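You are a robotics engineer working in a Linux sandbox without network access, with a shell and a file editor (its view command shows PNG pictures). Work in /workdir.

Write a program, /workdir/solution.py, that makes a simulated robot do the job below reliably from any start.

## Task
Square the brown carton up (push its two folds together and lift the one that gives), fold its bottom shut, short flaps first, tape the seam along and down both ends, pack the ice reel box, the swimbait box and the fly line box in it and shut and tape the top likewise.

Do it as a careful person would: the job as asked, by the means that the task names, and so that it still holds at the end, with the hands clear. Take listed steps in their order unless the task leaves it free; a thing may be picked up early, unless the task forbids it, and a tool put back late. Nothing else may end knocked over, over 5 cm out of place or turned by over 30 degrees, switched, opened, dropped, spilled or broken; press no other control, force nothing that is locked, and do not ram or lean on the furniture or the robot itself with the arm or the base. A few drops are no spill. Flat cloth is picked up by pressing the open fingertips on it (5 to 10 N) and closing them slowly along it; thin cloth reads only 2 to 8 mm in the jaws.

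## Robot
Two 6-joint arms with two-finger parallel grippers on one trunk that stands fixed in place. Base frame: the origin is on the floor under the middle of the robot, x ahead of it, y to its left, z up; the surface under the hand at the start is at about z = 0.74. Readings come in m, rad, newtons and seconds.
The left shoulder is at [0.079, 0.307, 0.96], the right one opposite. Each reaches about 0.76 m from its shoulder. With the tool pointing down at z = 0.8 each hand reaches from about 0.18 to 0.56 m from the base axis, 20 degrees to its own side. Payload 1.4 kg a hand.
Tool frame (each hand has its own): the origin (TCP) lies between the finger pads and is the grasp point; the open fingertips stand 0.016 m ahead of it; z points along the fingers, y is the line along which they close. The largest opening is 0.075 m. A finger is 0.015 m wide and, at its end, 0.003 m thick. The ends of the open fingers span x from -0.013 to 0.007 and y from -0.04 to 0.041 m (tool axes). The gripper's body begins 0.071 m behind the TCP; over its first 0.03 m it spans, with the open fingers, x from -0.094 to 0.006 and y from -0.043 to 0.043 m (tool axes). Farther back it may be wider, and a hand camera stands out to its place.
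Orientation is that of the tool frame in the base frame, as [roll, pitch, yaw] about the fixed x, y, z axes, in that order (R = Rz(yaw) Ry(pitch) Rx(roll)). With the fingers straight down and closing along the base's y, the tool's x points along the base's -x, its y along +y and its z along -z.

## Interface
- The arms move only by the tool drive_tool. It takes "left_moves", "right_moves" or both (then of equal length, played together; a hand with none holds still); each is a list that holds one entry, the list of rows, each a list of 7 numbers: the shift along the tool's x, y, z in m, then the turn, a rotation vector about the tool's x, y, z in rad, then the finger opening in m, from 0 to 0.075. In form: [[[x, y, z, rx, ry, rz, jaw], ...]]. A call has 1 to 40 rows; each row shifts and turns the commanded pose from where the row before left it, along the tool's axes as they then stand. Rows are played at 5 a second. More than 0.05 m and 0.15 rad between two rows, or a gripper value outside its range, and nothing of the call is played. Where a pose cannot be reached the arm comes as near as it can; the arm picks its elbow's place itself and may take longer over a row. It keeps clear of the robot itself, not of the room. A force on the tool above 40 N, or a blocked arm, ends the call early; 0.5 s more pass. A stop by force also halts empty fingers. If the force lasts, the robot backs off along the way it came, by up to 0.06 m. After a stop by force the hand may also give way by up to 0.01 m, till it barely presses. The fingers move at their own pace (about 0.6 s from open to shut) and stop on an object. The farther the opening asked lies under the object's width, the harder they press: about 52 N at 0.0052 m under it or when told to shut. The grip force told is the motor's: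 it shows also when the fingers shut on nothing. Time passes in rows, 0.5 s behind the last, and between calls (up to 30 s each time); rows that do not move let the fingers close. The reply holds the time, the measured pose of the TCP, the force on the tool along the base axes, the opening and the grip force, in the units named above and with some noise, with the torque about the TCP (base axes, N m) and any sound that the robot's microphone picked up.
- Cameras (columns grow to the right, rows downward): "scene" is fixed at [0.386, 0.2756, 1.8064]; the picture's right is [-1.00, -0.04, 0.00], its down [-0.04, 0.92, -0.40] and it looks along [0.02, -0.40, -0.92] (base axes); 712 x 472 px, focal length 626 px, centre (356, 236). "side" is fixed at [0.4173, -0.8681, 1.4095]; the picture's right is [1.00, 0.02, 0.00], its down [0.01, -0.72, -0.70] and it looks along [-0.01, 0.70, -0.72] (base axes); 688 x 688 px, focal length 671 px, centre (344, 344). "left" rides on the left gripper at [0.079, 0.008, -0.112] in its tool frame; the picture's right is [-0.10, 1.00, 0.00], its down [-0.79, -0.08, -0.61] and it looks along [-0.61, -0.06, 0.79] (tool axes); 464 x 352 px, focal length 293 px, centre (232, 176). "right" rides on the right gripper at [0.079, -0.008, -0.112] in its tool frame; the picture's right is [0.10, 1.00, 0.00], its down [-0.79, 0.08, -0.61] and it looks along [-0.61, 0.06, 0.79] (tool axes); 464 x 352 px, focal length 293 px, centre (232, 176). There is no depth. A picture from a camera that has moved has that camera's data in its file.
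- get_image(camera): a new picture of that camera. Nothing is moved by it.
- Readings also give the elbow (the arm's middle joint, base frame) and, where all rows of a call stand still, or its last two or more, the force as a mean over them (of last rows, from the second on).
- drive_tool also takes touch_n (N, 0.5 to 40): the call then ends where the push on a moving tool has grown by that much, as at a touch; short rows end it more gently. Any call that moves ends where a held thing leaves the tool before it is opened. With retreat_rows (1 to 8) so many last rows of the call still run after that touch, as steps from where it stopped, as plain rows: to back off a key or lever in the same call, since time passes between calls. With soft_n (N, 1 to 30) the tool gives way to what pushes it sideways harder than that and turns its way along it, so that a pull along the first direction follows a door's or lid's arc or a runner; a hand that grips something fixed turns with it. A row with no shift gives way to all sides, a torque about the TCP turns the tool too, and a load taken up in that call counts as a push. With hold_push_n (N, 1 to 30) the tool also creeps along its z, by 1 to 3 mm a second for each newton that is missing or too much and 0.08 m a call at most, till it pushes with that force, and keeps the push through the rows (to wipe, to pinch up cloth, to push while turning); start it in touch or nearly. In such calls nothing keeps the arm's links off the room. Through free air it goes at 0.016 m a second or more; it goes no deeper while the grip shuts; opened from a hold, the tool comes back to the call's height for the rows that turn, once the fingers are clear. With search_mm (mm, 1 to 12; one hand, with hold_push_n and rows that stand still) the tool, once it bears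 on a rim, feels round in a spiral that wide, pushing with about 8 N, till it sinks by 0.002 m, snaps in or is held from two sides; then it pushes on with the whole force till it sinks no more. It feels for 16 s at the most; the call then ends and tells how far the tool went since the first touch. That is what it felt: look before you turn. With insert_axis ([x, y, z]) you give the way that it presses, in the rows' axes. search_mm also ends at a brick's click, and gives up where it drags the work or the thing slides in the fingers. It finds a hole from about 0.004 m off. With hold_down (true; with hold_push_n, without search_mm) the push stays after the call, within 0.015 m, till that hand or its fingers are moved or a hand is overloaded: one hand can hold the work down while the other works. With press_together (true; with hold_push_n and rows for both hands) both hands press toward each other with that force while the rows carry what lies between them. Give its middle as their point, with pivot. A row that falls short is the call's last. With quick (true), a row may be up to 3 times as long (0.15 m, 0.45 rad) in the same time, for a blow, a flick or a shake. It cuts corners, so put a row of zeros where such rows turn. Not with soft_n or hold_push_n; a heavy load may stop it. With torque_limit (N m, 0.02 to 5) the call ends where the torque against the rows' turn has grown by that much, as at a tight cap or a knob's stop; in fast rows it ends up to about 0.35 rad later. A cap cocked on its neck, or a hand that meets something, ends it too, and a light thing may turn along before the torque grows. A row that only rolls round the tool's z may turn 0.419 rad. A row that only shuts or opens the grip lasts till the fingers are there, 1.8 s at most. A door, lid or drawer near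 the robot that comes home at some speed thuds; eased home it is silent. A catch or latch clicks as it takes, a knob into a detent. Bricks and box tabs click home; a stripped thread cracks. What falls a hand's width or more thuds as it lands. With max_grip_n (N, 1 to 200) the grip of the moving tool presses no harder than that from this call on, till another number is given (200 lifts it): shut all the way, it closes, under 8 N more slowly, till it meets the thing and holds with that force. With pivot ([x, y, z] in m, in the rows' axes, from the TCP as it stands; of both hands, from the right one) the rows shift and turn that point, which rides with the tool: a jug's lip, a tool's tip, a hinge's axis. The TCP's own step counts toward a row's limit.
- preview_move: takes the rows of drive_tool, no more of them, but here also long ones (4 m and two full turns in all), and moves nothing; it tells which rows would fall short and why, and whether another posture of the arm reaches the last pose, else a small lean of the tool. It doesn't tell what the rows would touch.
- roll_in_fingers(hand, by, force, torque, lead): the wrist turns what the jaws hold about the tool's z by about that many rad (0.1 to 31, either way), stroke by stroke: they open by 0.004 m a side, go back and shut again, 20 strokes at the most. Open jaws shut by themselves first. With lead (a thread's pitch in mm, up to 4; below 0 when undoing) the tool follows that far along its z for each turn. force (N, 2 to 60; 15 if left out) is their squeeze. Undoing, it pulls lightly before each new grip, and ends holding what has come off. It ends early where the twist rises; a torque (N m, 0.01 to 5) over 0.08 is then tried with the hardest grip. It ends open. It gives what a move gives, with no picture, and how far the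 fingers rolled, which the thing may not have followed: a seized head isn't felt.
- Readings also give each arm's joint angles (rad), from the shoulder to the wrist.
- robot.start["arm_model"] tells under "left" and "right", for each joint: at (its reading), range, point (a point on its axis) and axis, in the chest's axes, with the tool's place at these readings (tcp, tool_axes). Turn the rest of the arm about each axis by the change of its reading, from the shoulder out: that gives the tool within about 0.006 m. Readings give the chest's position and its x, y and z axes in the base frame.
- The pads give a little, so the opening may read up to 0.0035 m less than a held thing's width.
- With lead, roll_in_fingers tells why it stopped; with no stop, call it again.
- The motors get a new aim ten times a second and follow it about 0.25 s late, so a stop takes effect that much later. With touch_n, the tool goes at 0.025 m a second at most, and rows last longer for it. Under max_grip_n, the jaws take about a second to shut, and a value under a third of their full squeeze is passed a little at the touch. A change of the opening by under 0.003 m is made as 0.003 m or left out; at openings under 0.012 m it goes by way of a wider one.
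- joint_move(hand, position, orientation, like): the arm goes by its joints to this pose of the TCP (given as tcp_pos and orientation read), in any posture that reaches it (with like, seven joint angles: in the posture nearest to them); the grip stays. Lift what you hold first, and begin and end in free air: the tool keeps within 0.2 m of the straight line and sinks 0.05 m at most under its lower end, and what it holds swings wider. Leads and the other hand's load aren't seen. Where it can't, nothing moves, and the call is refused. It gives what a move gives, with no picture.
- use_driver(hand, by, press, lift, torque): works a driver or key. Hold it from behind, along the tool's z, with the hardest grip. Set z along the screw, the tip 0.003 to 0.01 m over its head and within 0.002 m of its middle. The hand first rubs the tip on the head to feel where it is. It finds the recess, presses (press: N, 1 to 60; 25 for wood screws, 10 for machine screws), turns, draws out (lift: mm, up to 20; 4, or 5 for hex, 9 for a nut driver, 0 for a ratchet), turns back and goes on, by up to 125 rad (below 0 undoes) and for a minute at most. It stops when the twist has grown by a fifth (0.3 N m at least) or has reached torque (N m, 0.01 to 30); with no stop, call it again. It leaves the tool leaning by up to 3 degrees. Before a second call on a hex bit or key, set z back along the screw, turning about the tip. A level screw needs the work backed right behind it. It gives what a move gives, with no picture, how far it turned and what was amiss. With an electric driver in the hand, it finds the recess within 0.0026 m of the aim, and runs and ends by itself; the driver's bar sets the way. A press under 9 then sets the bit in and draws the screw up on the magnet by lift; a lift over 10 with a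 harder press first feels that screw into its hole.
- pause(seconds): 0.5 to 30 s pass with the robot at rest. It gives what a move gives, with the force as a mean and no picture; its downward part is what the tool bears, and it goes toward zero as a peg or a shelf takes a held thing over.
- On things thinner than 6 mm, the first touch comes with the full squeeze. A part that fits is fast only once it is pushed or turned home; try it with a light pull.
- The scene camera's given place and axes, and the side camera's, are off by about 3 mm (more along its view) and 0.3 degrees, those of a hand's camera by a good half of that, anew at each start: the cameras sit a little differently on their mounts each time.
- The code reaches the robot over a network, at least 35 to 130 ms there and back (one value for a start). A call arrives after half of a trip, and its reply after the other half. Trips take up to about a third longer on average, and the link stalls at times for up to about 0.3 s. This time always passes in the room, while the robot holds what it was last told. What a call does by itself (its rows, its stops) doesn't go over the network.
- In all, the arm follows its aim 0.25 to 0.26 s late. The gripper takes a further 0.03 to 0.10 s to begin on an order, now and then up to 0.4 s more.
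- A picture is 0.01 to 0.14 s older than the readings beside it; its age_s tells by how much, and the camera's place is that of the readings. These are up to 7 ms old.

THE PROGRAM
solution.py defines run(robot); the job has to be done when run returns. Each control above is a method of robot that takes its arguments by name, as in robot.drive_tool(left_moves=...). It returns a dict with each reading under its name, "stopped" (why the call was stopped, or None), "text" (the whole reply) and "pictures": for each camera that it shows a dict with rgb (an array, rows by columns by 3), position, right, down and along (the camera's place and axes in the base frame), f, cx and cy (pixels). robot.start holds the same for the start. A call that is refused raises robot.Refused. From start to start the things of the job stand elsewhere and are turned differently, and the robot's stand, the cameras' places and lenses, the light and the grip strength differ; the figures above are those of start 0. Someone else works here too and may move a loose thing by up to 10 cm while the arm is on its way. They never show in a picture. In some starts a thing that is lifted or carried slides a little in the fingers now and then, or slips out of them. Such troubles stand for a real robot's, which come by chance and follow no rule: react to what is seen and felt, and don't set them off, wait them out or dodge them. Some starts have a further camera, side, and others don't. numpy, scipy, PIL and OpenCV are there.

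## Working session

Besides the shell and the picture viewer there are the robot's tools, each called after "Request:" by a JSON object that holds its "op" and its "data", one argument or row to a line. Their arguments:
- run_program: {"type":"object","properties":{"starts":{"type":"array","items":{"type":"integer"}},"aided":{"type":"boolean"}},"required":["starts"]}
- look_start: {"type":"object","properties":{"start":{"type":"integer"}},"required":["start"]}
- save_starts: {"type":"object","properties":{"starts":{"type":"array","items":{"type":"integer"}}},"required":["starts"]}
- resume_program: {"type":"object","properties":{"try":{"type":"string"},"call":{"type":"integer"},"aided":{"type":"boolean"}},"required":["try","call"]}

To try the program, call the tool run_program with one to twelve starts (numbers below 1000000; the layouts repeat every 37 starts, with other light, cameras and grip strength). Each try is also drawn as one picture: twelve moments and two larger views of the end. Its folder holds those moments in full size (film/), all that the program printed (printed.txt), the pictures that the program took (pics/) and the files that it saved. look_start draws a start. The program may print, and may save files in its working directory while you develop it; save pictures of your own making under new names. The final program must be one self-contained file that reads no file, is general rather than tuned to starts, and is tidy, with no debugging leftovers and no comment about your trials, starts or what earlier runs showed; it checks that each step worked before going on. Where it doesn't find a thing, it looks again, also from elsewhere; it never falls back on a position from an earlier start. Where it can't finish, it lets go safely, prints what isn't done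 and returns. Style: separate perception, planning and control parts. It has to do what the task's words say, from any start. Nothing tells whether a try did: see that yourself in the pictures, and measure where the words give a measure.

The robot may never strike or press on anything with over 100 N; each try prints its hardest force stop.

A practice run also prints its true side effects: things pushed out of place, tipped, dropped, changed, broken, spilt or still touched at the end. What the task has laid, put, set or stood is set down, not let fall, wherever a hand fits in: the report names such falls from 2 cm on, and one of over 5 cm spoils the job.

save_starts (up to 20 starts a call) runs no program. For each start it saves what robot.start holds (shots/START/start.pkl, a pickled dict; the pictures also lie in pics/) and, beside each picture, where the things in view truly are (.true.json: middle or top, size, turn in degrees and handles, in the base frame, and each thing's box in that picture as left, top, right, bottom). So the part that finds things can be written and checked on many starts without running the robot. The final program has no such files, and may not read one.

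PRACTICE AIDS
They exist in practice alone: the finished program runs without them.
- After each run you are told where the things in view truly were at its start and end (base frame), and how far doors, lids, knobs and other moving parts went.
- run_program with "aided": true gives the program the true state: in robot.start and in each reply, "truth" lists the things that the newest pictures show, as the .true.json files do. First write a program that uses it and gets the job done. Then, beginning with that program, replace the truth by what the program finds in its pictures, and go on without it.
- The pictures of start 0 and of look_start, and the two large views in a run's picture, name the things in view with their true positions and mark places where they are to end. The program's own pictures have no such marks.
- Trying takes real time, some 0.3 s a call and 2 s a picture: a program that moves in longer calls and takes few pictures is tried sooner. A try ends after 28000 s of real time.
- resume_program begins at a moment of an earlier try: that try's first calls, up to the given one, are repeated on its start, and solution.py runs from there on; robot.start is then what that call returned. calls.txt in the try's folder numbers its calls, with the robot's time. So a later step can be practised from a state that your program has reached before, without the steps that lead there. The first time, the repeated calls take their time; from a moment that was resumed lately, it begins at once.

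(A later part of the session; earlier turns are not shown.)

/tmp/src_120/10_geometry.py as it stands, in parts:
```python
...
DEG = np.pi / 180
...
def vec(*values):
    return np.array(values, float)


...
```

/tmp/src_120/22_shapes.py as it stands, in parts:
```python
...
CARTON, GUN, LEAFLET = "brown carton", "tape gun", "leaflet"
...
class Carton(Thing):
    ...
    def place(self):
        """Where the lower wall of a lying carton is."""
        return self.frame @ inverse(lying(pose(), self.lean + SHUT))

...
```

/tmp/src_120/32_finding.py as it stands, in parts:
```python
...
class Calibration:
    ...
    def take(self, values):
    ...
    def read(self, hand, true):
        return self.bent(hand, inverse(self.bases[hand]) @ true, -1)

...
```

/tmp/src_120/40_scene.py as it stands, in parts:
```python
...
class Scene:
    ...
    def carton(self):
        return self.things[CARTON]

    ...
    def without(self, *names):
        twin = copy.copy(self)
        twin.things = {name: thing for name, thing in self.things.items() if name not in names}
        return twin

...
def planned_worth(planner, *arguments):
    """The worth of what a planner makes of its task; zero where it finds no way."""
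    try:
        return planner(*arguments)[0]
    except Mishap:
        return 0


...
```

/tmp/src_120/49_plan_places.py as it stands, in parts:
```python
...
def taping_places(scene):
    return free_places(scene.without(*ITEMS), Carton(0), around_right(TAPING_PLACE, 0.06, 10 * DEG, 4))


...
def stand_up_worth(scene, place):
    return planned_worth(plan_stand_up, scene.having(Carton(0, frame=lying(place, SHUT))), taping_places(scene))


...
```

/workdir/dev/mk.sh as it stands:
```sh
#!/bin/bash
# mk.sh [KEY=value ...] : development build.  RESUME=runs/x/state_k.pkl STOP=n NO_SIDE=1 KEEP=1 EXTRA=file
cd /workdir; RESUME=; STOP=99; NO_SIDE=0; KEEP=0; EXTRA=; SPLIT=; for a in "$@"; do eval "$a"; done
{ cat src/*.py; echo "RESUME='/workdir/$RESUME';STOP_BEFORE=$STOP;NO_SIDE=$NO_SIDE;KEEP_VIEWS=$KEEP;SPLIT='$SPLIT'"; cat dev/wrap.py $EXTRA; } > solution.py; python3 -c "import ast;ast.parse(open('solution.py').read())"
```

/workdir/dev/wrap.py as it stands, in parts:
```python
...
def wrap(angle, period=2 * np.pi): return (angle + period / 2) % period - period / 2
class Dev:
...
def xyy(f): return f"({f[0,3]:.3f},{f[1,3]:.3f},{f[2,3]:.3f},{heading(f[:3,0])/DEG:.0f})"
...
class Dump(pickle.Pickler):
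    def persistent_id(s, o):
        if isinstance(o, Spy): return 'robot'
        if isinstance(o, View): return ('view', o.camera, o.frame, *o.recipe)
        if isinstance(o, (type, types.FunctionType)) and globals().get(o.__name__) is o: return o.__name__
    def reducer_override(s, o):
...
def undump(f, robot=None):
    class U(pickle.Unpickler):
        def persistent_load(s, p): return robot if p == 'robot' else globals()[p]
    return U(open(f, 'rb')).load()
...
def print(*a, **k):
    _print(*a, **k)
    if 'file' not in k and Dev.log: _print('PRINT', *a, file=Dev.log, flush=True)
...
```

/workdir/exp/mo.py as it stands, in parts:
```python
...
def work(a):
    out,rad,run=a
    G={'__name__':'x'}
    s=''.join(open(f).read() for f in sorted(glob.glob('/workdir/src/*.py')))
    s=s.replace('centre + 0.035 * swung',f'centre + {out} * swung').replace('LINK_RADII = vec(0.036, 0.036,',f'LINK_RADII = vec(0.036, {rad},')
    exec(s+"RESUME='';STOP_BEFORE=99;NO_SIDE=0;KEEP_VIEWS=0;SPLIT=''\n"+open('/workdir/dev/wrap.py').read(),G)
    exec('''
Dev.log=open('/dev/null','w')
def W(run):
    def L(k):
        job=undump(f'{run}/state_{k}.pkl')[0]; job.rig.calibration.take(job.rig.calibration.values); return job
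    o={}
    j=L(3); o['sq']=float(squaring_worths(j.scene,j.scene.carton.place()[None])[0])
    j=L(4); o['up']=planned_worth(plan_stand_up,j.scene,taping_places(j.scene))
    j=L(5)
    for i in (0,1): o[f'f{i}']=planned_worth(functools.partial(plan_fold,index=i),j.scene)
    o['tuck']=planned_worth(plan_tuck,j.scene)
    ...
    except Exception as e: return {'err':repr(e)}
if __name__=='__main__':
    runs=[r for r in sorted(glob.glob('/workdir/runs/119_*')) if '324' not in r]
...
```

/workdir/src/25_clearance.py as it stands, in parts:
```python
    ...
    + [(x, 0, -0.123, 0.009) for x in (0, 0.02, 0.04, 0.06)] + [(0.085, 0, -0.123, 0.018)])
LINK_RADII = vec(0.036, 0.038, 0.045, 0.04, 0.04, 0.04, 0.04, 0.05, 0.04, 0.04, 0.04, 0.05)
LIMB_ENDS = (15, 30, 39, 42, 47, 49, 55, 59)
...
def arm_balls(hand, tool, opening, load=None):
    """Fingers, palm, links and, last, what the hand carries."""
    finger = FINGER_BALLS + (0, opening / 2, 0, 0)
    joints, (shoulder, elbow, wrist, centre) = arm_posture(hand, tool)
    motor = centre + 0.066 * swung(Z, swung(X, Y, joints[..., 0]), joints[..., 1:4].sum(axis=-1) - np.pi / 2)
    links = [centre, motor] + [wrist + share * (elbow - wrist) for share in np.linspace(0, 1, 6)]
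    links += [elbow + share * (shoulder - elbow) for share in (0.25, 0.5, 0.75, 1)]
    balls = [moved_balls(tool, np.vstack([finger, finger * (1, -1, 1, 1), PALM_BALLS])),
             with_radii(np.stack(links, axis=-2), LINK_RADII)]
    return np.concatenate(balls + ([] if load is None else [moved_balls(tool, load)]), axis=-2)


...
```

```bash
cd /workdir && sed -n 110,143p src/49_plan_places.py; cat src/60_rig.py; grep -n "squeeze_carry" runs/1[0-2]*/log.txt | grep -v travel | awk -F: '{print $1}' | uniq -c | awk '$1>1' | head -20
```

```text
def plan_lay_down(scene):
    return plan_squeeze(scene, lying_places(scene)[:30:5])


def plan_stand_up(scene, places):
    """The pinch that stands a lying carton on its far end, at the first of these places if it can."""
    goals = either_way(np.concatenate([places[:1], places[3:20:8], places[40::40]]))
    return plan_pinch(scene, [scene.carton.resting(goal) for goal in goals], swinging_ways)


def squaring_worths(scene, places):
    """How good these places are for squaring the carton: in reach, on the table and clear of the other things."""
    room, support = flat_room(scene, places)
    return np.min([Squaring(places, FLAT).worth(scene.blocks(CARTON)), 20 * room, 10 * support + 0.1], axis=0)


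def stand_up_worth(scene, place):
    return planned_worth(plan_stand_up, scene.having(Carton(0, frame=lying(place, SHUT))), taping_places(scene))


def plan_squaring_place(scene):
    """Where to square the carton, so that it is also handy for standing it up; and the worth of that place."""
    places = around(SQUARING_PLACE, 0.06, 8 * DEG)
    score = squaring_worths(scene, places)
    distance, angle = gap(places, SQUARING_PLACE)
    plans = []
    for index in np.argsort(distance + 0.15 * angle - np.minimum(score, 0.22))[:12]:
        plans.append((places[index], min(score[index], stand_up_worth(scene, places[index]) + 0.02)))
        if plans[-1][1] > 0.2:
            break
    return max(plans, key=lambda plan: plan[1])


# ----------------------------------------------------------------------------------------------
# Control: the arms
# ----------------------------------------------------------------------------------------------

ROW_TIME, MOST_ROWS = 0.2, 40


def thinned(start, path, shift, turn):
    """Few of a way's poses, with about this shift or turn between them."""
    poses = np.array([start, *path])
    distance, angle = gap(poses[:-1], poses[1:])
    cost = np.append(0, np.cumsum(np.maximum(np.maximum(distance / shift, angle / turn), 1e-6)))
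    places = np.interp(np.linspace(0, cost[-1], int(np.ceil(1.05 * cost[-1])) + 1)[1:], cost, np.arange(len(poses)))
    return [between(poses[k], poses[k + 1], place - k)
            for place, k in zip(places, np.minimum(places.astype(int), len(poses) - 2))]


class Rig:
    """The robot, driven by the true poses of its hands."""

    def __init__(self, robot, scene):
        self.robot, self.scene, self.reading = robot, scene, robot.start
        self.calibration = Calibration(robot.start)
        self.sent = {hand: read_pose(robot.start, hand) for hand in HANDS}
        self.openings = dict.fromkeys(HANDS, OPEN)
        self.held, self.fallen, self.heard = {}, set(), []
        eyes = [picture["position"] for camera, picture in robot.start["pictures"].items() if camera not in HANDS]
        self.rests = {hand: plan_rest(hand, eyes) for hand in HANDS}

    def at(self, hand):
        return self.calibration.true(hand, read_pose(self.reading, hand))

    def gap(self, hand):
        return self.reading[hand + "_finger_gap"]

    def force(self, hand):
        return np.array(self.reading[hand + "_contact_force"])

    def load(self, hand):
        if hand in self.held:
            name, grip = self.held[hand]
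            return self.scene.things[name].load(grip)

    def balls(self, hand):
        return arm_balls(hand, self.at(hand), self.gap(hand), self.load(hand))

    def view(self, camera, picture=None):
        picture = picture or self.robot.get_image(camera=camera)["pictures"][camera]
        return View(camera, picture, self.calibration, [arm_balls(h, self.at(h), self.gap(h)) for h in HANDS])

    def bearing(self, hand, tools):
        """The poses to aim at, so that a heavy load does not pull the hand down from these."""
        name, grip = self.held.get(hand, (None, None))
        return pressing(hand, tools, GUN_WEIGHT * Z, apply(inverse(grip), GUN_WEIGHT_POINT)) if name == GUN else tools

    def follow(self, paths, speed=0.1, spin=0.6, still=0, **options):
        """Move hands together through equally many poses each. Gives whether a wanted touch has ended the move."""
        aims = {hand: np.array([self.sent[hand], *self.calibration.read(hand, self.bearing(hand, np.array(path)))])
                for hand, path in paths.items()}
        distance, angle = np.max([gap(path[:-1], path[1:]) for path in aims.values()], axis=0)
        counts = np.ceil(np.maximum(distance / speed, angle / spin) / ROW_TIME - 0.02).astype(int)
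        steps = [(k, (n + 1) / count) for k, count in enumerate(counts) for n in range(count)]
        steps += [(len(counts) - 1, 1)] * max(still, not steps)
        for first in range(0, len(steps), MOST_ROWS):
            moves = {}
            for hand, path in aims.items():
                rows = []
                for k, share in steps[first:first + MOST_ROWS]:
                    aim = between(path[k], path[k + 1], share)
                    step, self.sent[hand] = inverse(self.sent[hand]) @ aim, aim
                    rows.append([float(value) for value in (*step[:3, 3], *rotvec_of(step), self.openings[hand])])
                moves[hand + "_moves"] = [rows]
            trouble = self.call(self.robot.drive_tool, **moves, **options)
            if trouble:
                self.sent.update({hand: read_pose(self.reading, hand) for hand in paths})
                if "touch_n" in options and "as was asked" in trouble:
                    return True
                raise Mishap(trouble)
        return False

    def lower(self, hand, tools, leeway=0.008):
        """Take a hand gently down through some poses; it may bear on something only at about the last one's height."""
        if self.follow({hand: tools}, 0.03, touch_n=10) and self.at(hand)[2, 3] > tools[-1][2, 3] + leeway:
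            raise Mishap(f"the {hand} hand has met something on its way down")

    def call(self, control, **arguments):
        """Gives what has cut the call short, if anything."""
        try:
            self.reading = control(**arguments)
        except self.robot.Refused as refusal:
            return "refused: " + str(refusal)
        lines, trouble = self.reading["text"].split("\n"), self.reading["stopped"]
        self.heard += [sound for line in lines if line.startswith("heard") for sound in re.findall(r"\w+", line)]
        if trouble:
            self.sent = {hand: read_pose(self.reading, hand) for hand in HANDS}
        for hand, (name, grip) in list(self.held.items()):
            thing, frame = self.scene.things[name], self.at(hand) @ inverse(grip)
            if self.gap(hand) < 0.012 or f"({hand} hand): the held thing left" in str(trouble):
                self.fallen.add(self.release(hand))
                frame, trouble = thing.resting(frame), f"the {name} has slipped out of the fingers"
            self.scene.put(at(thing, frame))
        return trouble or next((line for line in lines if "out of reach" in line), None)

    def hold(self, hand, name, grip, tool):
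        """Note that a hand has taken a thing with its tool at a pose, and give the pose at which the thing lay."""
        self.held[hand] = name, grip
        self.fallen.discard(name)
        return tool @ inverse(grip)

    def release(self, hand):
        """Note that a hand carries its load no longer, and give the load's name."""
        return self.held.pop(hand)[0]

    def play(self, *strokes, **manner):
        return self.follow({stroke.hand: stroke.aims() for stroke in strokes}, **manner)

    def pause(self, seconds):
        if trouble := self.call(self.robot.pause, seconds=seconds):
            raise Mishap(trouble)

    def set_fingers(self, hand, opening, force=200, rows=4):
        self.openings[hand] = opening
        trouble = self.call(self.robot.drive_tool, max_grip_n=force,
                            **{hand + "_moves": [[[0.0] * 6 + [float(opening)]] * rows]})
        if trouble and "left the tool" not in trouble:
            raise Mishap(trouble)

    def rooms(self, hand, opening):
        """The clearances of an arm from each thing, the table and the robot, as a function of its tool's poses."""
        load, other = self.load(hand), self.balls(OTHER[hand])
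        scene = self.scene.without(*[name for name, _ in self.held.values()])
        groups = [scene.blocks(*set(scene.things) - {name}) for name in scene.things] + [[TABLE_BLOCK]]
        groups += [scene.carton.blocks()] if CARTON in scene.things else []

        def rooms(tools):
            balls = arm_balls(hand, tools, opening, load)
            from_things = [clearance(balls, group) for group in groups]
            return np.stack([*from_things, own_room(balls), spacing(balls, other) - 0.03], -1)

        return rooms

    def travel(self, hand, goal, opening=None):
        """Take a hand through free air to a pose; the other arm makes way if it has to."""
        opening = self.openings[hand] if opening is None else opening
        self.make_way(hand, [goal])
        rooms = self.rooms(hand, self.gap(hand) if hand in self.held else max(opening, self.gap(hand)))
        path = free_path(hand, self.at(hand), goal, rooms)
        if path is None:
            raise Mishap(f"the {hand} arm finds no free way")
        self.openings[hand] = opening
        speed, spin = (0.16, 0.55) if hand in self.held else (0.24, 0.72)
        self.follow({hand: thinned(self.at(hand), path, speed * ROW_TIME, spin * ROW_TIME)}, speed, spin, still=1)
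        distance, angle = gap(self.sent[hand], read_pose(self.reading, hand))
        if distance > 0.02 and hand not in self.held:
            raise Mishap(f"something holds the {hand} hand back")
        if (distance > 0.004 or angle > 2 * DEG) and hand not in self.held:
            self.sent[hand] = read_pose(self.reading, hand)
            self.follow({hand: [goal]}, still=1)

    def make_way(self, hand, tools):
        """Draw the other arm back if it is idle and near any of these poses."""
        other = OTHER[hand]
        near = spacing(arm_balls(hand, np.array(tools), OPEN, self.load(hand)), self.balls(other)).min() < 0.06
        if near and other not in self.held and not self.resting(other):
            self.rest(other)

    def resting(self, hand):
        return gap(self.at(hand), self.rests[hand])[0] < 0.03

    def rest(self, *hands):
        for hand in hands:
            if not self.resting(hand):
                self.travel(hand, self.rests[hand])

    def withdraw(self):
        """Stop pressing with both hands at once, and back each out of whatever it has stopped in."""
        with contextlib.suppress(Mishap):
            self.follow({hand: [self.at(hand)] for hand in HANDS}, 0.06)
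        scene = self.scene.without(*[name for name, _ in self.held.values()])
        for hand in HANDS:
            if hand not in self.held and self.reading[hand + "_gripper_force"] > 2 and self.gap(hand) > BOARD / 3:
                self.set_fingers(hand, min(self.gap(hand) + 0.025, OPEN))
        for hand in sorted(HANDS, key=lambda hand: hand not in self.held):
            if self.rooms(hand, self.gap(hand))(self.at(hand)).min() < 0.02:
                way = plan_withdrawal(scene, hand, self.at(hand), self.gap(hand), self.balls(OTHER[hand]),
                                      self.load(hand))
                with contextlib.suppress(Mishap):
                    self.follow({hand: [way]}, 0.06)


      2 runs/108_start300/log.txt
      2 runs/108_start309/log.txt
      2 runs/119_start324/log.txt
      2 runs/120_start324/log.txt
      2 runs/120_start337/log.txt
      3 runs/120_start338/log.txt
      2 runs/120_start361/log.txt
```

```bash
cd /workdir && for r in 108_start300 108_start309 119_start324 120_start324 120_start337 120_start338 120_start361; do echo == $r; awk '/===== 4/,/===== 5/' runs/$r/log.txt | grep -v "travel\|fit \|find \|LOC tape\|LOC ice\|LOC swim\|LOC fly" | cut -c1-230 | sed -e 's/ b [0-9? -]* t [0-9? -]*@/ @/' | head -8; done; grep -h "LOC brown" runs/120_start338/log.txt | head -8 | cut -c1-130
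```

```text
== 108_start300
[131 222s] ===== 4 standing the carton bottom up real=293
[140 230s] LOC brown carton (0.379,-0.101,0.817,-107) ['sc', 'si', 'le', 'ri'] err[-1.9 -0.9 -0.3] -0.1d lean-10.2 up[-0. -0. -0.  0.]  w80 @0.385,-0.087,0.742 y-107 t0
[141 236s] squeeze_carry:3033 | l[0.396 0.047 0.922] e[ 1.  0. -3.] 0.6d F[-0.  0. -1.] g75 | r[ 0.307 -0.19   0.932] e[-2. -1. -1.] 0.8d F[-0. -0. -2.] g75 w81 @0.375,-0.066,0.742 y-117 t0
[149 240s] LOC brown carton (0.369,-0.076,0.818,-116) ['le', 'ri', 'sc', 'si'] err[-1.2 -0.5 -0.2] +0.6d lean-8.3 up[ 0. -0.  0.  0.]  w81 @0.375,-0.066,0.742 y-117 t0
[154 251s] LOC brown carton (0.370,-0.075,0.818,-116) ['sc', 'si', 'ri'] err[-0.5  0.6 -0.2] +0.4d lean-8.3 up[0. 0. 0. 0.]  w81 @0.375,-0.066,0.742 y-117 t0
[155 254s] clasp:2983 | r[0.327 0.069 0.816] e[-1. -1. -1.] 0.8d F[-1.  1. -0.] g30 w81 @0.375,-0.066,0.742 y-117 t0
[156 256s] fingers right 2.5mm 59.7N
[158 265s] pinch_carry:2996 | r[ 0.503 -0.272  1.003] e[-2. -3. -7.] 1.5d F[ 2. -0. -1.] g2 f2:lbf-5 w93 @0.506,-0.140,0.888 y123 t88
== 108_start309
[107 202s] ===== 4 standing the carton bottom up real=280
[115 210s] LOC brown carton (0.385,-0.063,0.818,-101) ['sc', 'si', 'le', 'ri'] err[-4.4  0.6 -0.2] +0.1d lean-8.1 up[0. 0. 0. 0.]  w82 @0.391,-0.053,0.742 y-101 t0
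[116 216s] squeeze_carry:3033 | l[0.375 0.07  0.916] e[-1. -1. -3.] 0.4d F[ 0. -1. -1.] g75 | r[ 0.282 -0.192  0.93 ] e[ 1. -0. -0.] 0.4d F[-1.  0. -1.] g75 w82 @0.359,-0.049,0.742 y-119 t0
[124 224s] LOC brown carton (0.354,-0.058,0.818,-119) ['le', 'ri', 'sc', 'si'] err[-0.2  0.4 -0.3] -0.2d lean-8.1 up[-0.  0.  0.  0.]  w82 @0.359,-0.049,0.742 y-119 t0
[129 235s] LOC brown carton (0.352,-0.057,0.818,-119) ['sc', 'si', 'ri'] err[-2.3  1.4 -0.3] -0.3d lean-8.2 up[-0.  0.  0.  0.]  w82 @0.359,-0.049,0.742 y-119 t0
[130 238s] clasp:2983 | r[0.315 0.089 0.835] e[-0.  1.  2.] 0.3d F[-0.  1.  1.] g30 w82 @0.359,-0.049,0.742 y-119 t0
[131 240s] fingers right 2.6mm 57.3N
[133 249s] pinch_carry:2996 | r[ 0.421 -0.294  1.007] e[-0. -1. -3.] 1.2d F[ 1. -0. -2.] g3 f7:lbf-4 f14:bbf+2 w92 @0.473,-0.161,0.888 y110 t88
== 119_start324
[73 164s] ===== 4 standing the carton bottom up real=289
[81 169s] LOC brown carton (0.358,-0.040,0.818,-103) ['sc', 'si', 'le', 'ri'] err[-3.   2.1 -0.1] -0.1d lean-9.1 up[ 0.  0.  0. -0.]  w82 @0.364,-0.030,0.742 y-103 t0
[82 178s] squeeze_carry:3085 | l[0.443 0.012 0.924] e[ 2.  0. -1.] 0.3d F[ 2. -0. -0.] g75 | r[ 0.36  -0.225  0.931] e[-1. -2. -1.] 0.3d F[-1. -0. -1.] g75 w82 @0.431,-0.101,0.742 y-113 t0
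[90 184s] LOC brown carton (0.426,-0.109,0.818,-113) ['le', 'ri', 'sc', 'si'] err[-1.   2.   0.1] -0.1d lean-8.2 up[-0. -0. -0. -0.]  w82 @0.431,-0.101,0.742 y-113 t0
[95 196s] LOC brown carton (0.425,-0.111,0.818,-113) ['sc', 'si', 'ri'] err[-2.5 -0.9 -0.1] -0.2d lean-7.5 up[-0. -0. -0. -0.]  w82 @0.431,-0.101,0.742 y-113 t0
[96 200s] clasp:3035 | r[0.384 0.029 0.802] e[ 0. -2.  3.] 0.5d F[-0. -1.  1.] g30 w82 @0.431,-0.101,0.742 y-113 t0
[97 201s] fingers right 2.5mm 57.1N
[98 210s] pinch_carry:3048 | r[ 0.532 -0.248  0.996] e[-2. -5. -4.] 1.1d F[ 3.  1. -0.] g2 f1:lbf-5 w92 @0.521,-0.128,0.892 y125 t89
== 120_start324
[78 153s] ===== 4 standing the carton bottom up real=211
[86 158s] LOC brown carton (0.359,-0.038,0.817,-102) ['sc', 'si', 'le', 'ri'] err[-2.5  2.5 -0.2] -0.3d lean-10.2 up[-0.  0.  0. -0.]  w80 @0.364,-0.027,0.742 y-102 t0
[87 165s] squeeze_carry:3098 | l[0.44  0.009 0.923] e[-1. -1. -2.] 0.3d F[-1.  1. -1.] g75 | r[ 0.362 -0.227  0.931] e[ 1. -1. -0.] 0.5d F[2. 0. 0.] g75 w80 @0.431,-0.099,0.742 y-113 t0
[95 171s] LOC brown carton (0.426,-0.109,0.818,-113) ['le', 'ri', 'sc', 'si'] err[-0.4  2.1  0. ] +0.2d lean-9.8 up[-0.  0. -0. -0.]  w80 @0.431,-0.099,0.742 y-113 t0
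[100 181s] LOC brown carton (0.425,-0.111,0.818,-113) ['sc', 'si', 'ri'] err[-2.  -1.8 -0.2] +0.1d lean-8.8 up[ 0. -0. -0. -0.]  w80 @0.431,-0.099,0.742 y-113 t0
[101 184s] clasp:3048 | r[0.371 0.031 0.821] e[-1. -1.  5.] 0.7d F[-1. -2.  1.] g30 w80 @0.431,-0.099,0.742 y-113 t0
[102 186s] fingers right 2.6mm 56.9N
[103 194s] pinch_carry:3061 | r[ 0.466 -0.263  1.01 ] e[-0. -1. -2.] 0.8d F[ 1.  0. -0.] g3 f2:lbf-5 w92 @0.489,-0.132,0.894 y117 t90
== 120_start337
[133 220s] ===== 4 standing the carton bottom up real=285
[141 226s] LOC brown carton (0.378,-0.112,0.817,-107) ['sc', 'si', 'le', 'ri'] err[-0.4 -0.9 -0.3] +0.0d lean-10.4 up[0. 0. 0. 0.]  w80 @0.382,-0.098,0.742 y-107 t0
[142 232s] squeeze_carry:3098 | l[0.396 0.045 0.926] e[ 1. -1.  1.] 0.4d F[-0.  0. -1.] g75 | r[ 0.303 -0.185  0.929] e[ 3. -1. -2.] 0.2d F[ 0.  0. -0.] g75 w79 @0.377,-0.060,0.742 y-117 t0
[150 240s] LOC brown carton (0.371,-0.073,0.817,-117) ['le', 'ri', 'sc', 'si'] err[ 0.9 -0.2 -0.2] +0.0d lean-11.1 up[0. 0. 0. 1.]  w79 @0.377,-0.060,0.742 y-117 t0
[155 251s] LOC brown carton (0.372,-0.071,0.817,-117) ['sc', 'si', 'ri'] err[ 1.6  1.5 -0.2] +0.2d lean-10.5 up[-0. -0. -0.  0.]  w79 @0.377,-0.060,0.742 y-117 t0
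[156 254s] clasp:3048 | r[0.333 0.075 0.818] e[2. 0. 1.] 0.4d F[-0. -0.  1.] g30 w79 @0.377,-0.060,0.742 y-117 t0
[157 256s] fingers right 2.5mm 60.1N
[159 266s] pinch_carry:3061 | r[ 0.504 -0.27   1.005] e[-0. -2. -5.] 1.0d F[ 1.  1. -1.] g2 f1:lbf-3 w92 @0.512,-0.137,0.890 y122 t89
== 120_start338
[73 141s] ===== 4 standing the carton bottom up real=205
[82 148s] LOC brown carton (0.364,-0.075,0.818,-103) ['sc', 'si', 'le', 'ri'] err[-0.4  0.5 -0.3] +0.1d lean-8.5 up[-0. -0. -0.  0.]  w82 @0.367,-0.065,0.742 y-103 t0
[83 155s] squeeze_carry:3098 | l[0.448 0.015 0.921] e[ 4.  1. -4.] 0.6d F[ 0. -0. -0.] g75 | r[ 0.367 -0.221  0.931] e[ 3.  1. -1.] 0.5d F[ 0.  1. -0.] g75 w83 @0.431,-0.101,0.742 y-113 t0
[92 161s] LOC brown carton (0.428,-0.108,0.818,-113) ['le', 'ri', 'sc', 'si'] err[ 0.2  0.9 -0.1] +0.2d lean-6.7 up[-0. -0. -0. -0.]  w83 @0.431,-0.101,0.742 y-113 t0
[98 172s] LOC brown carton (0.428,-0.110,0.818,-113) ['sc', 'si', 'ri'] err[ 0.2 -0.7 -0.2] +0.3d lean-6.5 up[-0. -0. -0.  0.]  w83 @0.431,-0.101,0.742 y-113 t0
[99 175s] clasp:3048 | r[0.38  0.036 0.802] e[2. 1. 1.] 0.6d F[-1. -1.  1.] g30 w83 @0.431,-0.101,0.742 y-113 t0
[100 177s] fingers right 2.6mm 58.1N
[101 185s] pinch_carry:3061 | r[ 0.5   -0.236  1.004] e[ 1. -2. -5.] 1.3d F[ 2. -1.  0.] g3 f0:lbf-4 w92 @0.495,-0.113,0.892 y122 t89
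== 120_start361
[76 154s] ===== 4 standing the carton bottom up real=194
[84 159s] LOC brown carton (0.353,-0.055,0.818,-104) ['sc', 'si', 'le', 'ri'] err[-3.6 -0.3 -0.2] +0.1d lean-4.7 up[ 0. -0. -0.  0.]  w86 @0.358,-0.049,0.742 y-104 t0
[85 167s] squeeze_carry:3098 | l[0.437 0.021 0.92 ] e[1. 1. 0.] 0.7d F[ 1. -0.  0.] g75 | r[ 0.37  -0.222  0.934] e[-2.  1. -0.] 1.2d F[ 0.  0. -1.] g75 w85 @0.430,-0.103,0.742 y-113 t0
[94 173s] LOC brown carton (0.425,-0.107,0.819,-113) ['le', 'ri', 'sc', 'si'] err[-2.7  0.5  0.3] +0.4d lean-3.7 up[ 0. -0.  0. -0.]  w85 @0.430,-0.103,0.742 y-113 t0
[100 185s] LOC brown carton (0.425,-0.110,0.818,-113) ['sc', 'si', 'ri'] err[-2.6 -1.9 -0.3] +0.2d lean-3.9 up[ 0. -0.  0.  0.]  w85 @0.430,-0.103,0.742 y-113 t0
[101 187s] clasp:3048 | r[0.377 0.031 0.801] e[ 1. -4.  0.] 0.7d F[-0.  0. -0.] g31 w85 @0.430,-0.103,0.742 y-113 t0
[102 189s] fingers right 2.5mm 56.5N
[103 197s] pinch_carry:3061 | r[ 0.477 -0.258  1.006] e[-2. -5. -3.] 1.2d F[ 1.  0. -0.] g2 f0:lbf-5 w92 @0.473,-0.137,0.893 y122 t89
[42 82s] LOC brown carton (0.428,-0.109,0.746,-75) ['sc', 'si', 'le', 'ri'] err[-1.4  0.5 -0.2] +0.1d lean-88.0 up[0. 0. 0. 0.]  w
[47 89s] LOC brown carton (0.353,-0.123,0.746,-103) ['sc', 'si', 'le', 'ri'] err[ 0.   0.3 -0.2] -0.0d lean-88.0 up[0. 0. 0. 0.]  
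[56 98s] LOC brown carton (0.349,-0.125,0.746,-103) ['sc', 'si', 'le', 'ri'] err[-3.2 -2.2 -0.2] +0.0d lean-88.0 up[0. 0. 0. 0.]  
[72 139s] LOC brown carton (0.363,-0.075,0.818,-103) ['le', 'ri', 'sc', 'si'] err[-1.2  0.5 -0.3] -0.0d lean-8.2 up[-0. -0. -0.  0
[82 148s] LOC brown carton (0.364,-0.075,0.818,-103) ['sc', 'si', 'le', 'ri'] err[-0.4  0.5 -0.3] +0.1d lean-8.5 up[-0. -0. -0.  0
[92 161s] LOC brown carton (0.428,-0.108,0.818,-113) ['le', 'ri', 'sc', 'si'] err[ 0.2  0.9 -0.1] +0.2d lean-6.7 up[-0. -0. -0. -0
[98 172s] LOC brown carton (0.428,-0.110,0.818,-113) ['sc', 'si', 'ri'] err[ 0.2 -0.7 -0.2] +0.3d lean-6.5 up[-0. -0. -0.  0.]  w8
[110 193s] LOC brown carton (0.427,-0.153,0.867,124) ['ri', 'sc', 'si'] err[-0.7 -0.1  1. ] +0.3d lean-1.0 up[-1.  1. -2. -0.]  w9
```

```bash
cd /workdir && cat > exp/mo3.py <<'E'
import sys,glob,time,json
from multiprocessing import Pool
def work(a):
    out,rad,run=a
    G={'__name__':'x'}
    s=''.join(open(f).read() for f in sorted(glob.glob('/workdir/src/*.py')))
    s=s.replace('centre + 0.066 * swung',f'centre + {out} * swung').replace('LINK_RADII = vec(0.036, 0.038,',f'LINK_RADII = vec(0.036, {rad},')
    exec(s+"RESUME='';STOP_BEFORE=99;NO_SIDE=0;KEEP_VIEWS=0;SPLIT=''\n"+open('/workdir/dev/wrap.py').read(),G)
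    exec('''
Dev.log=open('/dev/null','w')
def W(run):
    def L(k):
        job=undump(f'{run}/state_{k}.pkl')[0]; job.rig.calibration.take(job.rig.calibration.values); return job
    j=L(3); flat=j.scene.carton.place(); w0=stand_up_worth(j.scene,flat)
    j=L(4); s=j.scene; p=s.carton.place(); w=planned_worth(plan_stand_up,s,taping_places(s))
    return f"plan{xyy(j.squaring_place)} {j.squaring_worth:.2f} flat{xyy(flat)} {w0:.2f} now{xyy(p)} lean{s.carton.lean/DEG:.0f} {w:.2f} noleaf {planned_worth(plan_stand_up,s.without(LEAFLET),taping_places(s)):.2f} sq {stand_up_worth(s,p):.2f}"
''',G)
    try: return G['W'](run)
    except Exception as e: return repr(e)
if __name__=='__main__':
    runs=['/workdir/runs/120_start'+k for k in '324 337 338 361 340 344'.split()]
    A=[(o,r,run) for run in runs for o,r in ((.035,.036),(.066,.038))]
    with Pool(2) as p: R=p.map(work,A)
    for a,r in zip(A,R): print(a[0],a[2][-3:],r)
E
OMP_NUM_THREADS=1 python3 exp/mo3.py
```

```text
0.035 324 plan(0.365,-0.015,0.740,-101) 0.02 flat(0.365,-0.014,0.740,-102) 0.00 now(0.363,-0.024,0.740,-102) lean-11 0.00 noleaf 0.00 sq 0.00
0.066 324 plan(0.365,-0.015,0.740,-101) 0.02 flat(0.365,-0.014,0.740,-102) 0.00 now(0.363,-0.024,0.740,-102) lean-11 0.00 noleaf 0.00 sq 0.00
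0.035 337 plan(0.395,-0.075,0.740,-105) 0.18 flat(0.389,-0.086,0.740,-107) 0.14 now(0.382,-0.100,0.740,-107) lean-10 0.05 noleaf 0.05 sq 0.06
0.066 337 plan(0.395,-0.075,0.740,-105) 0.18 flat(0.389,-0.086,0.740,-107) 0.14 now(0.382,-0.100,0.740,-107) lean-10 0.05 noleaf 0.05 sq 0.06
0.035 338 plan(0.365,-0.045,0.740,-105) 0.02 flat(0.370,-0.050,0.740,-103) 0.00 now(0.366,-0.064,0.740,-103) lean-8 0.00 noleaf 0.00 sq 0.00
0.066 338 plan(0.365,-0.045,0.740,-105) 0.02 flat(0.370,-0.050,0.740,-103) 0.00 now(0.366,-0.064,0.740,-103) lean-8 0.00 noleaf 0.00 sq 0.00
0.035 361 plan(0.365,-0.030,0.740,-101) 0.02 flat(0.360,-0.029,0.740,-104) 0.00 now(0.355,-0.051,0.740,-104) lean-5 0.00 noleaf 0.00 sq 0.00
0.066 361 plan(0.365,-0.030,0.740,-101) 0.02 flat(0.360,-0.029,0.740,-104) 0.00 now(0.355,-0.051,0.740,-104) lean-5 0.00 noleaf 0.00 sq 0.00
0.035 340 plan(0.410,-0.060,0.740,-101) 0.23 flat(0.407,-0.062,0.740,-103) 0.21 now(0.405,-0.068,0.740,-102) lean-8 0.14 noleaf 0.14 sq 0.20
0.066 340 plan(0.410,-0.060,0.740,-101) 0.23 flat(0.407,-0.062,0.740,-103) 0.21 now(0.405,-0.068,0.740,-102) lean-8 0.14 noleaf 0.14 sq 0.20
0.035 344 plan(0.395,-0.060,0.740,-105) 0.18 flat(0.395,-0.056,0.740,-106) 0.20 now(0.393,-0.066,0.740,-107) lean-12 0.12 noleaf 0.12 sq 0.18
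0.066 344 plan(0.395,-0.060,0.740,-105) 0.18 flat(0.395,-0.056,0.740,-106) 0.20 now(0.393,-0.066,0.740,-107) lean-12 0.12 noleaf 0.12 sq 0.18
```

View /workdir/runs/121_start253/film.png

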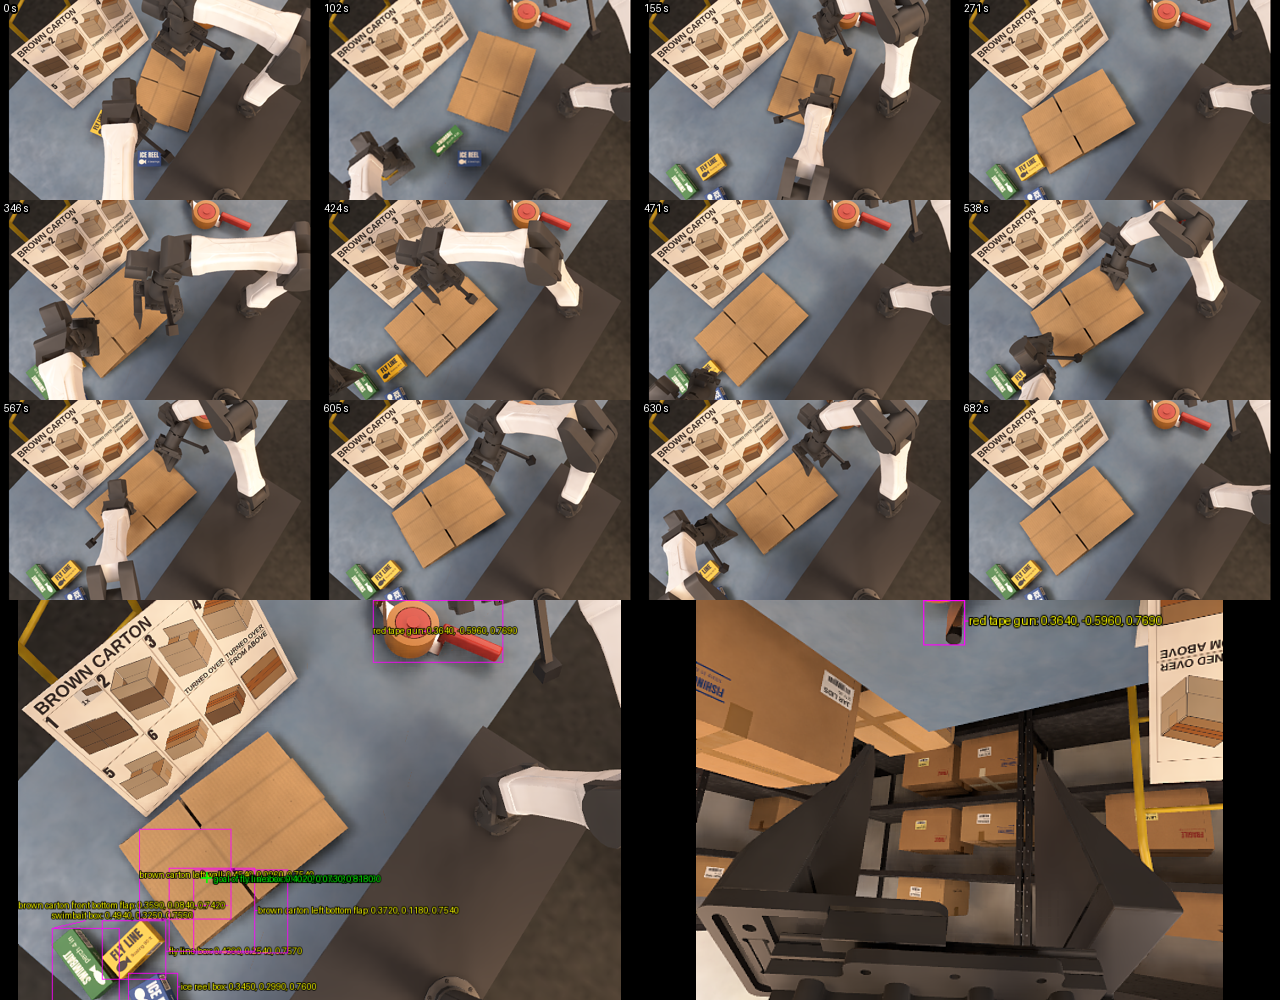

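```bash
cd /workdir && bash dev/mk.sh STOP=5
```

```text
(no output)
```

Request:
{"op": "run_program", "data": {
  "starts": [250,253],
  "aided": true
}}

```text
start 250: the program ran to its end; ended at 200 s after 108 calls; force stops 0; side effects: none; picture: runs/122_start250/film.png
truly, at the start (base frame, m): brown carton middle [0.307, -0.014, 0.742], turned -86.0 degrees; ice reel box middle [0.363, 0.247, 0.76], turned -10.0 degrees; brown carton inside top [0.263, -0.017, 0.818], turned -86.0 degrees; swimbait box middle [0.582, 0.224, 0.755], turned -98.0 degrees; fly line box middle [0.471, 0.29, 0.757], turned 97.0 degrees; brown carton back wall middle [0.317, -0.164, 0.751], turned to 178.0 degrees (shut 90.0, open 0.0); brown carton back top flap middle [0.406, -0.158, 0.751], turned to 0.0 degrees (shut 90.0, open 0.0); brown carton left wall middle [0.305, 0.021, 0.748], turned to 2.0 degrees (shut 90.0, open 0.0); brown carton front top flap middle [0.396, -0.008, 0.742], turned to 0.0 degrees (shut 90.0, open 0.0); brown carton right wall middle [0.32, -0.199, 0.744], turned to 2.0 degrees (shut 90.0, open 0.0); brown carton back bottom flap middle [0.229, -0.17, 0.751], turned to 0.0 degrees (shut 90.0, open 0.0); brown carton left top flap middle [0.389, 0.027, 0.748], turned to 0.0 degrees (shut 90.0, open 0.0); brown carton front bottom flap middle [0.218, -0.02, 0.742], turned to 0.0 degrees (shut 90.0, open 0.0); brown carton right top flap middle [0.404, -0.193, 0.744], turned to -0.0 degrees (shut 90.0, open 0.0); brown carton left bottom flap middle [0.22, 0.015, 0.748], turned to 0.0 degrees (shut 90.0, open 0.0); brown carton right bottom flap middle [0.235, -0.205, 0.744], turned to -0.0 degrees (shut 90.0, open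 0.0)
truly, at the end (base frame, m): brown carton middle [0.49, -0.112, 0.866], turned 123.0 degrees; ice reel box middle [0.363, 0.247, 0.76], turned -10.0 degrees; brown carton inside top [0.426, -0.154, 0.911], turned 123.0 degrees; swimbait box middle [0.582, 0.224, 0.755], turned -98.0 degrees; fly line box middle [0.471, 0.29, 0.757], turned 97.0 degrees; brown carton back bottom flap middle [0.362, -0.197, 0.955], turned to 0.0 degrees (shut 90.0, open 0.0); brown carton back wall middle [0.362, -0.197, 0.866], turned to 89.8 degrees (shut 90.0, open 0.0); brown carton left bottom flap middle [0.487, -0.247, 0.951], turned to 0.8 degrees (shut 90.0, open 0.0); brown carton left wall middle [0.488, -0.248, 0.866], turned to 90.2 degrees (shut 90.0, open 0.0); brown carton right bottom flap middle [0.365, -0.061, 0.951], turned to 0.0 degrees (shut 90.0, open 0.0); brown carton back top flap middle [0.362, -0.197, 0.778], turned to 0.0 degrees (shut 90.0, open 0.0); brown carton front bottom flap middle [0.49, -0.112, 0.955], turned to 0.0 degrees (shut 90.0, open 0.0); brown carton right wall middle [0.365, -0.061, 0.866], turned to 90.2 degrees (shut 90.0, open 0.0); red tape gun middle [0.414, -0.396, 0.769], turned 10.0 degrees; brown carton left top flap middle [0.488, -0.248, 0.782], turned to 0.0 degrees (shut 90.0, open 0.0); brown carton right top flap middle [0.365, -0.061, 0.782], turned to -0.0 degrees (shut 90.0, open 0.0)
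truly, parts that move: brown carton back wall turns from 90 (shut) to 0 (open) degrees: 178 at the start, 45 to 178 on the way, 89.8 at the end; brown carton back top flap turns from 90 (shut) to 0 (open) degrees: 0 at the start, 0 to 0 on the way, 0 at the end; brown carton left wall turns from 90 (shut) to 0 (open) degrees: 2 at the start, 2 to 135 on the way, 90.2 at the end; brown carton front top flap turns from 90 (shut) to 0 (open) degrees: 0 at the start, 0 to 0 on the way, 0 at the end; brown carton right wall turns from 90 (shut) to 0 (open) degrees: 2 at the start, 2 to 135 on the way, 90.2 at the end; brown carton back bottom flap turns from 90 (shut) to 0 (open) degrees: 0 at the start, 0 to 0 on the way, 0 at the end; brown carton left top flap turns from 90 (shut) to 0 (open) degrees: 0 at the start, 0 to 0 on the way, 0 at the end; brown carton front bottom flap turns from 90 (shut) to 0 (open) degrees: 0 at the start, 0 to 0 on the way, 0 at the end
end call 108 t=200 real=182 w90 b 1 0 0 0 t 0 -0 0? 0 @0.490,-0.112,0.866 y123 t90

start 253: the program ran to its end; ended at 253 s after 150 calls; force stops 0; side effects: none; picture: runs/122_start253/film.png
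truly, at the start (base frame, m): brown carton middle [0.325, -0.199, 0.742], turned -74.0 degrees; ice reel box middle [0.233, 0.033, 0.76], turned -143.0 degrees; brown carton inside top [0.282, -0.211, 0.818], turned -74.0 degrees; swimbait box middle [0.34, 0.032, 0.755], turned -101.0 degrees; fly line box middle [0.454, 0.037, 0.757], turned -77.0 degrees; brown carton left wall middle [0.315, -0.165, 0.748], turned to 2.0 degrees (shut 90.0, open 0.0); brown carton left top flap middle [0.396, -0.141, 0.748], turned to 0.0 degrees (shut 90.0, open 0.0); brown carton left bottom flap middle [0.233, -0.189, 0.748], turned to 0.0 degrees (shut 90.0, open 0.0); brown carton front bottom flap middle [0.239, -0.224, 0.742], turned to 0.0 degrees (shut 90.0, open 0.0); brown carton back bottom flap middle [0.282, -0.368, 0.751], turned to 0.0 degrees (shut 90.0, open 0.0); brown carton back wall middle [0.367, -0.343, 0.751], turned to 178.0 degrees (shut 90.0, open 0.0); brown carton front top flap middle [0.41, -0.174, 0.742], turned to 0.0 degrees (shut 90.0, open 0.0); brown carton right bottom flap middle [0.295, -0.4, 0.744], turned to -0.0 degrees (shut 90.0, open 0.0); brown carton right wall middle [0.377, -0.376, 0.744], turned to 2.0 degrees (shut 90.0, open 0.0); brown carton back top flap middle [0.452, -0.317, 0.751], turned to 0.0 degrees (shut 90.0, open 0.0); brown carton right top flap middle [0.458, -0.352, 0.744], turned to -0.0 degrees (shut 90.0, open 0.0)
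truly, at the end (base frame, m): brown carton middle [0.469, -0.153, 0.866], turned 116.0 degrees; ice reel box middle [0.346, 0.297, 0.76], turned 157.0 degrees; brown carton inside top [0.4, -0.187, 0.911], turned 116.0 degrees; swimbait box middle [0.494, 0.324, 0.755], turned -11.0 degrees; fly line box middle [0.443, 0.226, 0.757], turned -107.0 degrees; brown carton back bottom flap middle [0.331, -0.221, 0.955], turned to 0.0 degrees (shut 90.0, open 0.0); brown carton back wall middle [0.331, -0.221, 0.866], turned to 89.9 degrees (shut 90.0, open 0.0); brown carton left bottom flap middle [0.448, -0.287, 0.951], turned to 0.4 degrees (shut 90.0, open 0.0); brown carton left wall middle [0.449, -0.288, 0.866], turned to 90.1 degrees (shut 90.0, open 0.0); brown carton back top flap middle [0.331, -0.221, 0.778], turned to 0.0 degrees (shut 90.0, open 0.0); brown carton left top flap middle [0.449, -0.288, 0.782], turned to 0.0 degrees (shut 90.0, open 0.0); brown carton front bottom flap middle [0.469, -0.153, 0.955], turned to 0.1 degrees (shut 90.0, open 0.0); brown carton right bottom flap middle [0.351, -0.086, 0.951], turned to -0.0 degrees (shut 90.0, open 0.0); brown carton right wall middle [0.351, -0.086, 0.866], turned to 90.1 degrees (shut 90.0, open 0.0); red tape gun middle [0.364, -0.596, 0.769], turned 10.0 degrees; brown carton right top flap middle [0.351, -0.086, 0.782], turned to -0.0 degrees (shut 90.0, open 0.0)
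truly, parts that move: brown carton left wall turns from 90 (shut) to 0 (open) degrees: 2 at the start, 2 to 135 on the way, 90.1 at the end; brown carton left top flap turns from 90 (shut) to 0 (open) degrees: 0 at the start, 0 to 0 on the way, 0 at the end; brown carton left bottom flap turns from 90 (shut) to 0 (open) degrees: 0 at the start, -5.2 to 0.4 on the way, 0.4 at the end; brown carton front bottom flap turns from 90 (shut) to 0 (open) degrees: 0 at the start, 0 to 0.1 on the way, 0.1 at the end; brown carton back bottom flap turns from 90 (shut) to 0 (open) degrees: 0 at the start, 0 to 0 on the way, 0 at the end; brown carton back wall turns from 90 (shut) to 0 (open) degrees: 178 at the start, 45 to 178 on the way, 89.9 at the end; brown carton front top flap turns from 90 (shut) to 0 (open) degrees: 0 at the start, 0 to 0.4 on the way, 0.4 at the end; brown carton right bottom flap turns from 90 (shut) to 0 (open) degrees: -0 at the start, -0 to -0 on the way, -0 at the end
end call 150 t=253 real=224 w90 b 0 -0 0 0 t 0 -0 0? 0 @0.469,-0.153,0.866 y116 t90
```

```bash
cd /workdir && awk '$4!="get_image"{printf "%s:%s%s ", $1,$2,($4=="pause"?"P":"")}' runs/121_start253/calls.txt | cut -c1-1500; echo; ls runs/121_start253/pics/*.png | sed 's/.*\///;s/.png//' | sed -n 45,150p | tr '\n' ' '; awk '/===== 2/,/===== 4/' runs/122_start253/log.txt | grep -v "travel\|fit \|find \|LOC tape\|LOC ice\|LOC swim\|LOC fly" | sed -e 's/ b [0-9? -]* t [0-9? -]*@/ @/' | cut -c1-260
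```

```text
1:3.1 2:5.3 3:6.3 6:10.3 7:11.4 9:15.4 11:18.9 12:21.9 13:22.9 15:25.0 16:26.0 18:29.5 20:31.8 22:37.3 24:41.9 25:45.2 27:49.3 28:50.4 30:56.8 32:64.3 34:67.1 35:68.2 37:70.6 40:87.2 44:89.2 45:92.7 46:93.7 47:96.1 51:100.3 52:101.9 53:103.1 57:108.7 61:110.8 62:113.8 63:114.8 64:118.7 68:122.1 69:123.8 70:125.0 74:129.0 78:131.2 79:135.2 80:136.2 81:140.5 85:144.0 86:145.7 87:146.9 91:151.6 92:154.1 93:155.1 98:162.5 105:169.4 106:171.1 111:173.6 112:182.2 113:183.7 114:184.9 115:187.7 116:193.2 117:201.8P 118:206.8 121:211.3 123:215.1 124:217.5 125:218.6 129:226.6 130:227.6 131:231.7 132:232.7 133:235.8 138:241.8 139:242.8 140:245.8 143:248.2 146:254.2 147:255.3 148:258.5 153:260.8 154:263.9 155:265.0 156:268.2 161:275.7 165:279.1 166:280.1 168:283.1 169:284.2 170:288.5 175:296.3 180:299.6 181:300.6 182:302.0 187:304.4 188:313.0 189:314.5 190:315.7 191:318.8 192:324.2 193:332.8P 194:337.8 197:342.2 199:344.8 200:345.8 204:349.2 205:351.4 206:352.5 211:355.2 212:363.3 213:364.5 214:367.2 215:368.0 216:370.5 217:371.5 218:374.8 219:375.8 224:380.1 225:381.2 229:383.6 231:386.2 232:387.3 233:389.9 238:392.3 239:401.0 240:402.2 241:405.1 242:410.1 243:418.7P 244:423.7 247:427.8 249:430.3 253:434.5 254:436.1 259:438.7 260:447.4 261:448.8 262:450.0 263:452.9 264:457.5 265:458.4 266:460.9 267:465.1 272:470.0 273:471.0 277:474.3 279:478.3 280:481.6 285:489.2 290:493.3 291:495.0 296:497.3 297:506.0 298:507.4 299:508.8 300:509.6 301:511.9 302:514.9 303:516.0 304:518.6 305:519.6 310:5

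103_scene 104_side 105_left 110_scene 111_side 112_left 113_right 115_scene 116_side 117_left 118_right 119_scene 120_side 123_scene 124_side 125_left 126_right 138_scene 139_side 141_left 146_right 147_scene 148_side 155_scene 156_side 157_left 158_right 162_scene 163_side 165_scene 166_side 170_scene 171_side 172_left 173_right 178_scene 179_side 180_scene 181_side 183_right 184_scene 185_side 188_left 192_scene 193_side 194_left 195_right 197_scene 198_side 199_left 200_right 204_scene 205_side 206_left 207_right 218_scene 219_side 221_left 224_right 225_scene 226_side 230_scene 231_side 232_left 233_right 244_scene 245_side 246_scene 247_side 250_right 251_scene 252_side 254_left 258_scene 259_side 260_left 261_right 270_scene 271_side 273_left 275_right 276_scene 277_side 280_scene 281_side 282_left 283_right 294_scene 295_side 296_scene 297_side 300_left 301_scene 302_side 304_left 307_scene 308_side 309_left 310_right 312_scene 313_side 314_left 315_right 318_scene 319_side 320_left [92 146s] ===== 2 laying the carton straight real=121
[98 152s] LOC brown carton (0.347,-0.271,0.746,-73) ['sc', 'si', 'le', 'ri'] err[ 0.1  0.3 -0.2] +0.3d lean-88.0 up[0. 0. 0. 0.]  w2 @0.325,-0.199,0.742 y-74 t0
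[99 160s] slide:2994 | l[0.425 0.016 0.794] e[ 1.  1. -1.] 0.2d F[ 0. -0. -1.] g0 | r[ 0.368 -0.282  0.796] e[ 0. -2.  1.] 0.7d F[-1. -0. -1.] g0 w2 @0.414,-0.067,0.742 y-103 t0
[103 160s] LOC brown carton (0.397,-0.140,0.746,-103) ['sc', 'si', 'le', 'ri'] err[-0.1  0.4 -0.2] +0.3d lean-88.0 up[0. 0. 0. 0.]  w2 @0.414,-0.067,0.742 y-103 t0
[104 162s] pause (0.5,) w2 @0.414,-0.067,0.742 y-103 t0
[104 162s] ===== 3 squaring the carton up real=134
[112 168s] LOC brown carton (0.395,-0.139,0.746,-103) ['sc', 'si', 'le', 'ri'] err[-2.   0.7 -0.2] +0.4d lean-88.0 up[0. 0. 0. 0.]  w2 @0.414,-0.067,0.742 y-103 t0
[113 170s] square:3009 | l[0.442 0.07  0.751] e[1. 0. 4.] 0.3d F[-1.  2.  4.] g0 f1:table-4 | r[ 0.354 -0.31   0.767] e[ 0. -2.  5.] 0.7d F[-0. -0. 12.] g74 f1:table-2 w2 @0.414,-0.067,0.742 y-103 t0
[115 180s] square:3012 | l[0.437 0.058 0.749] e[-1. -6. 13.] 3.0d F[ 2.  3. 11.] g0 f4:lw-1 f0:table-6 | r[ 0.391 -0.144  0.92 ] e[-1. -6. -0.] 1.9d F[-1. -2. -1.] g74 f0:bw-3 f1:rw-2 w87 @0.415,-0.060,0.743 y-103 t1
[116 182s] square:3013 | r[ 0.391 -0.143  0.918] e[ 0.  4. 14.] 2.5d F[ 2. -2. 24.] g74 f1:bw+0 f0:rw-5 w89 @0.415,-0.060,0.743 y-103 t1
[117 185s] square:3014 | l[0.466 0.178 0.882] e[1. 1. 1.] 0.2d F[-3. -0. -1.] g0 w90 @0.415,-0.060,0.742 y-103 t0
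[118 190s] square:3015 | r[ 0.413 -0.035  0.868] e[-4. -4. 13.] 0.9d F[ 0. -3. 22.] g74 f0:bw-3 f1:rw-3 w135 @0.413,-0.068,0.742 y-103 t0
[119 199s] pause (8,) w135 @0.413,-0.068,0.742 y-103 t0
[120 204s] square:3017 | r[ 0.381 -0.186  0.945] e[-0.  1.  0.] 0.7d F[ 0.  0. -1.] g74 w82 @0.410,-0.083,0.742 y-104 t0
[128 212s] LOC brown carton (0.406,-0.094,0.818,-104) ['le', 'ri', 'sc', 'si'] err[-1.2 -1.5 -0.2] -0.2d lean-7.8 up[ 0.  1. -0.  1.]  w82 @0.410,-0.083,0.742 y-104 t0
[129 214s] pause (0.5,) w82 @0.410,-0.083,0.742 y-104 t0
[129 214s] ===== 4 standing the carton bottom up real=184
```

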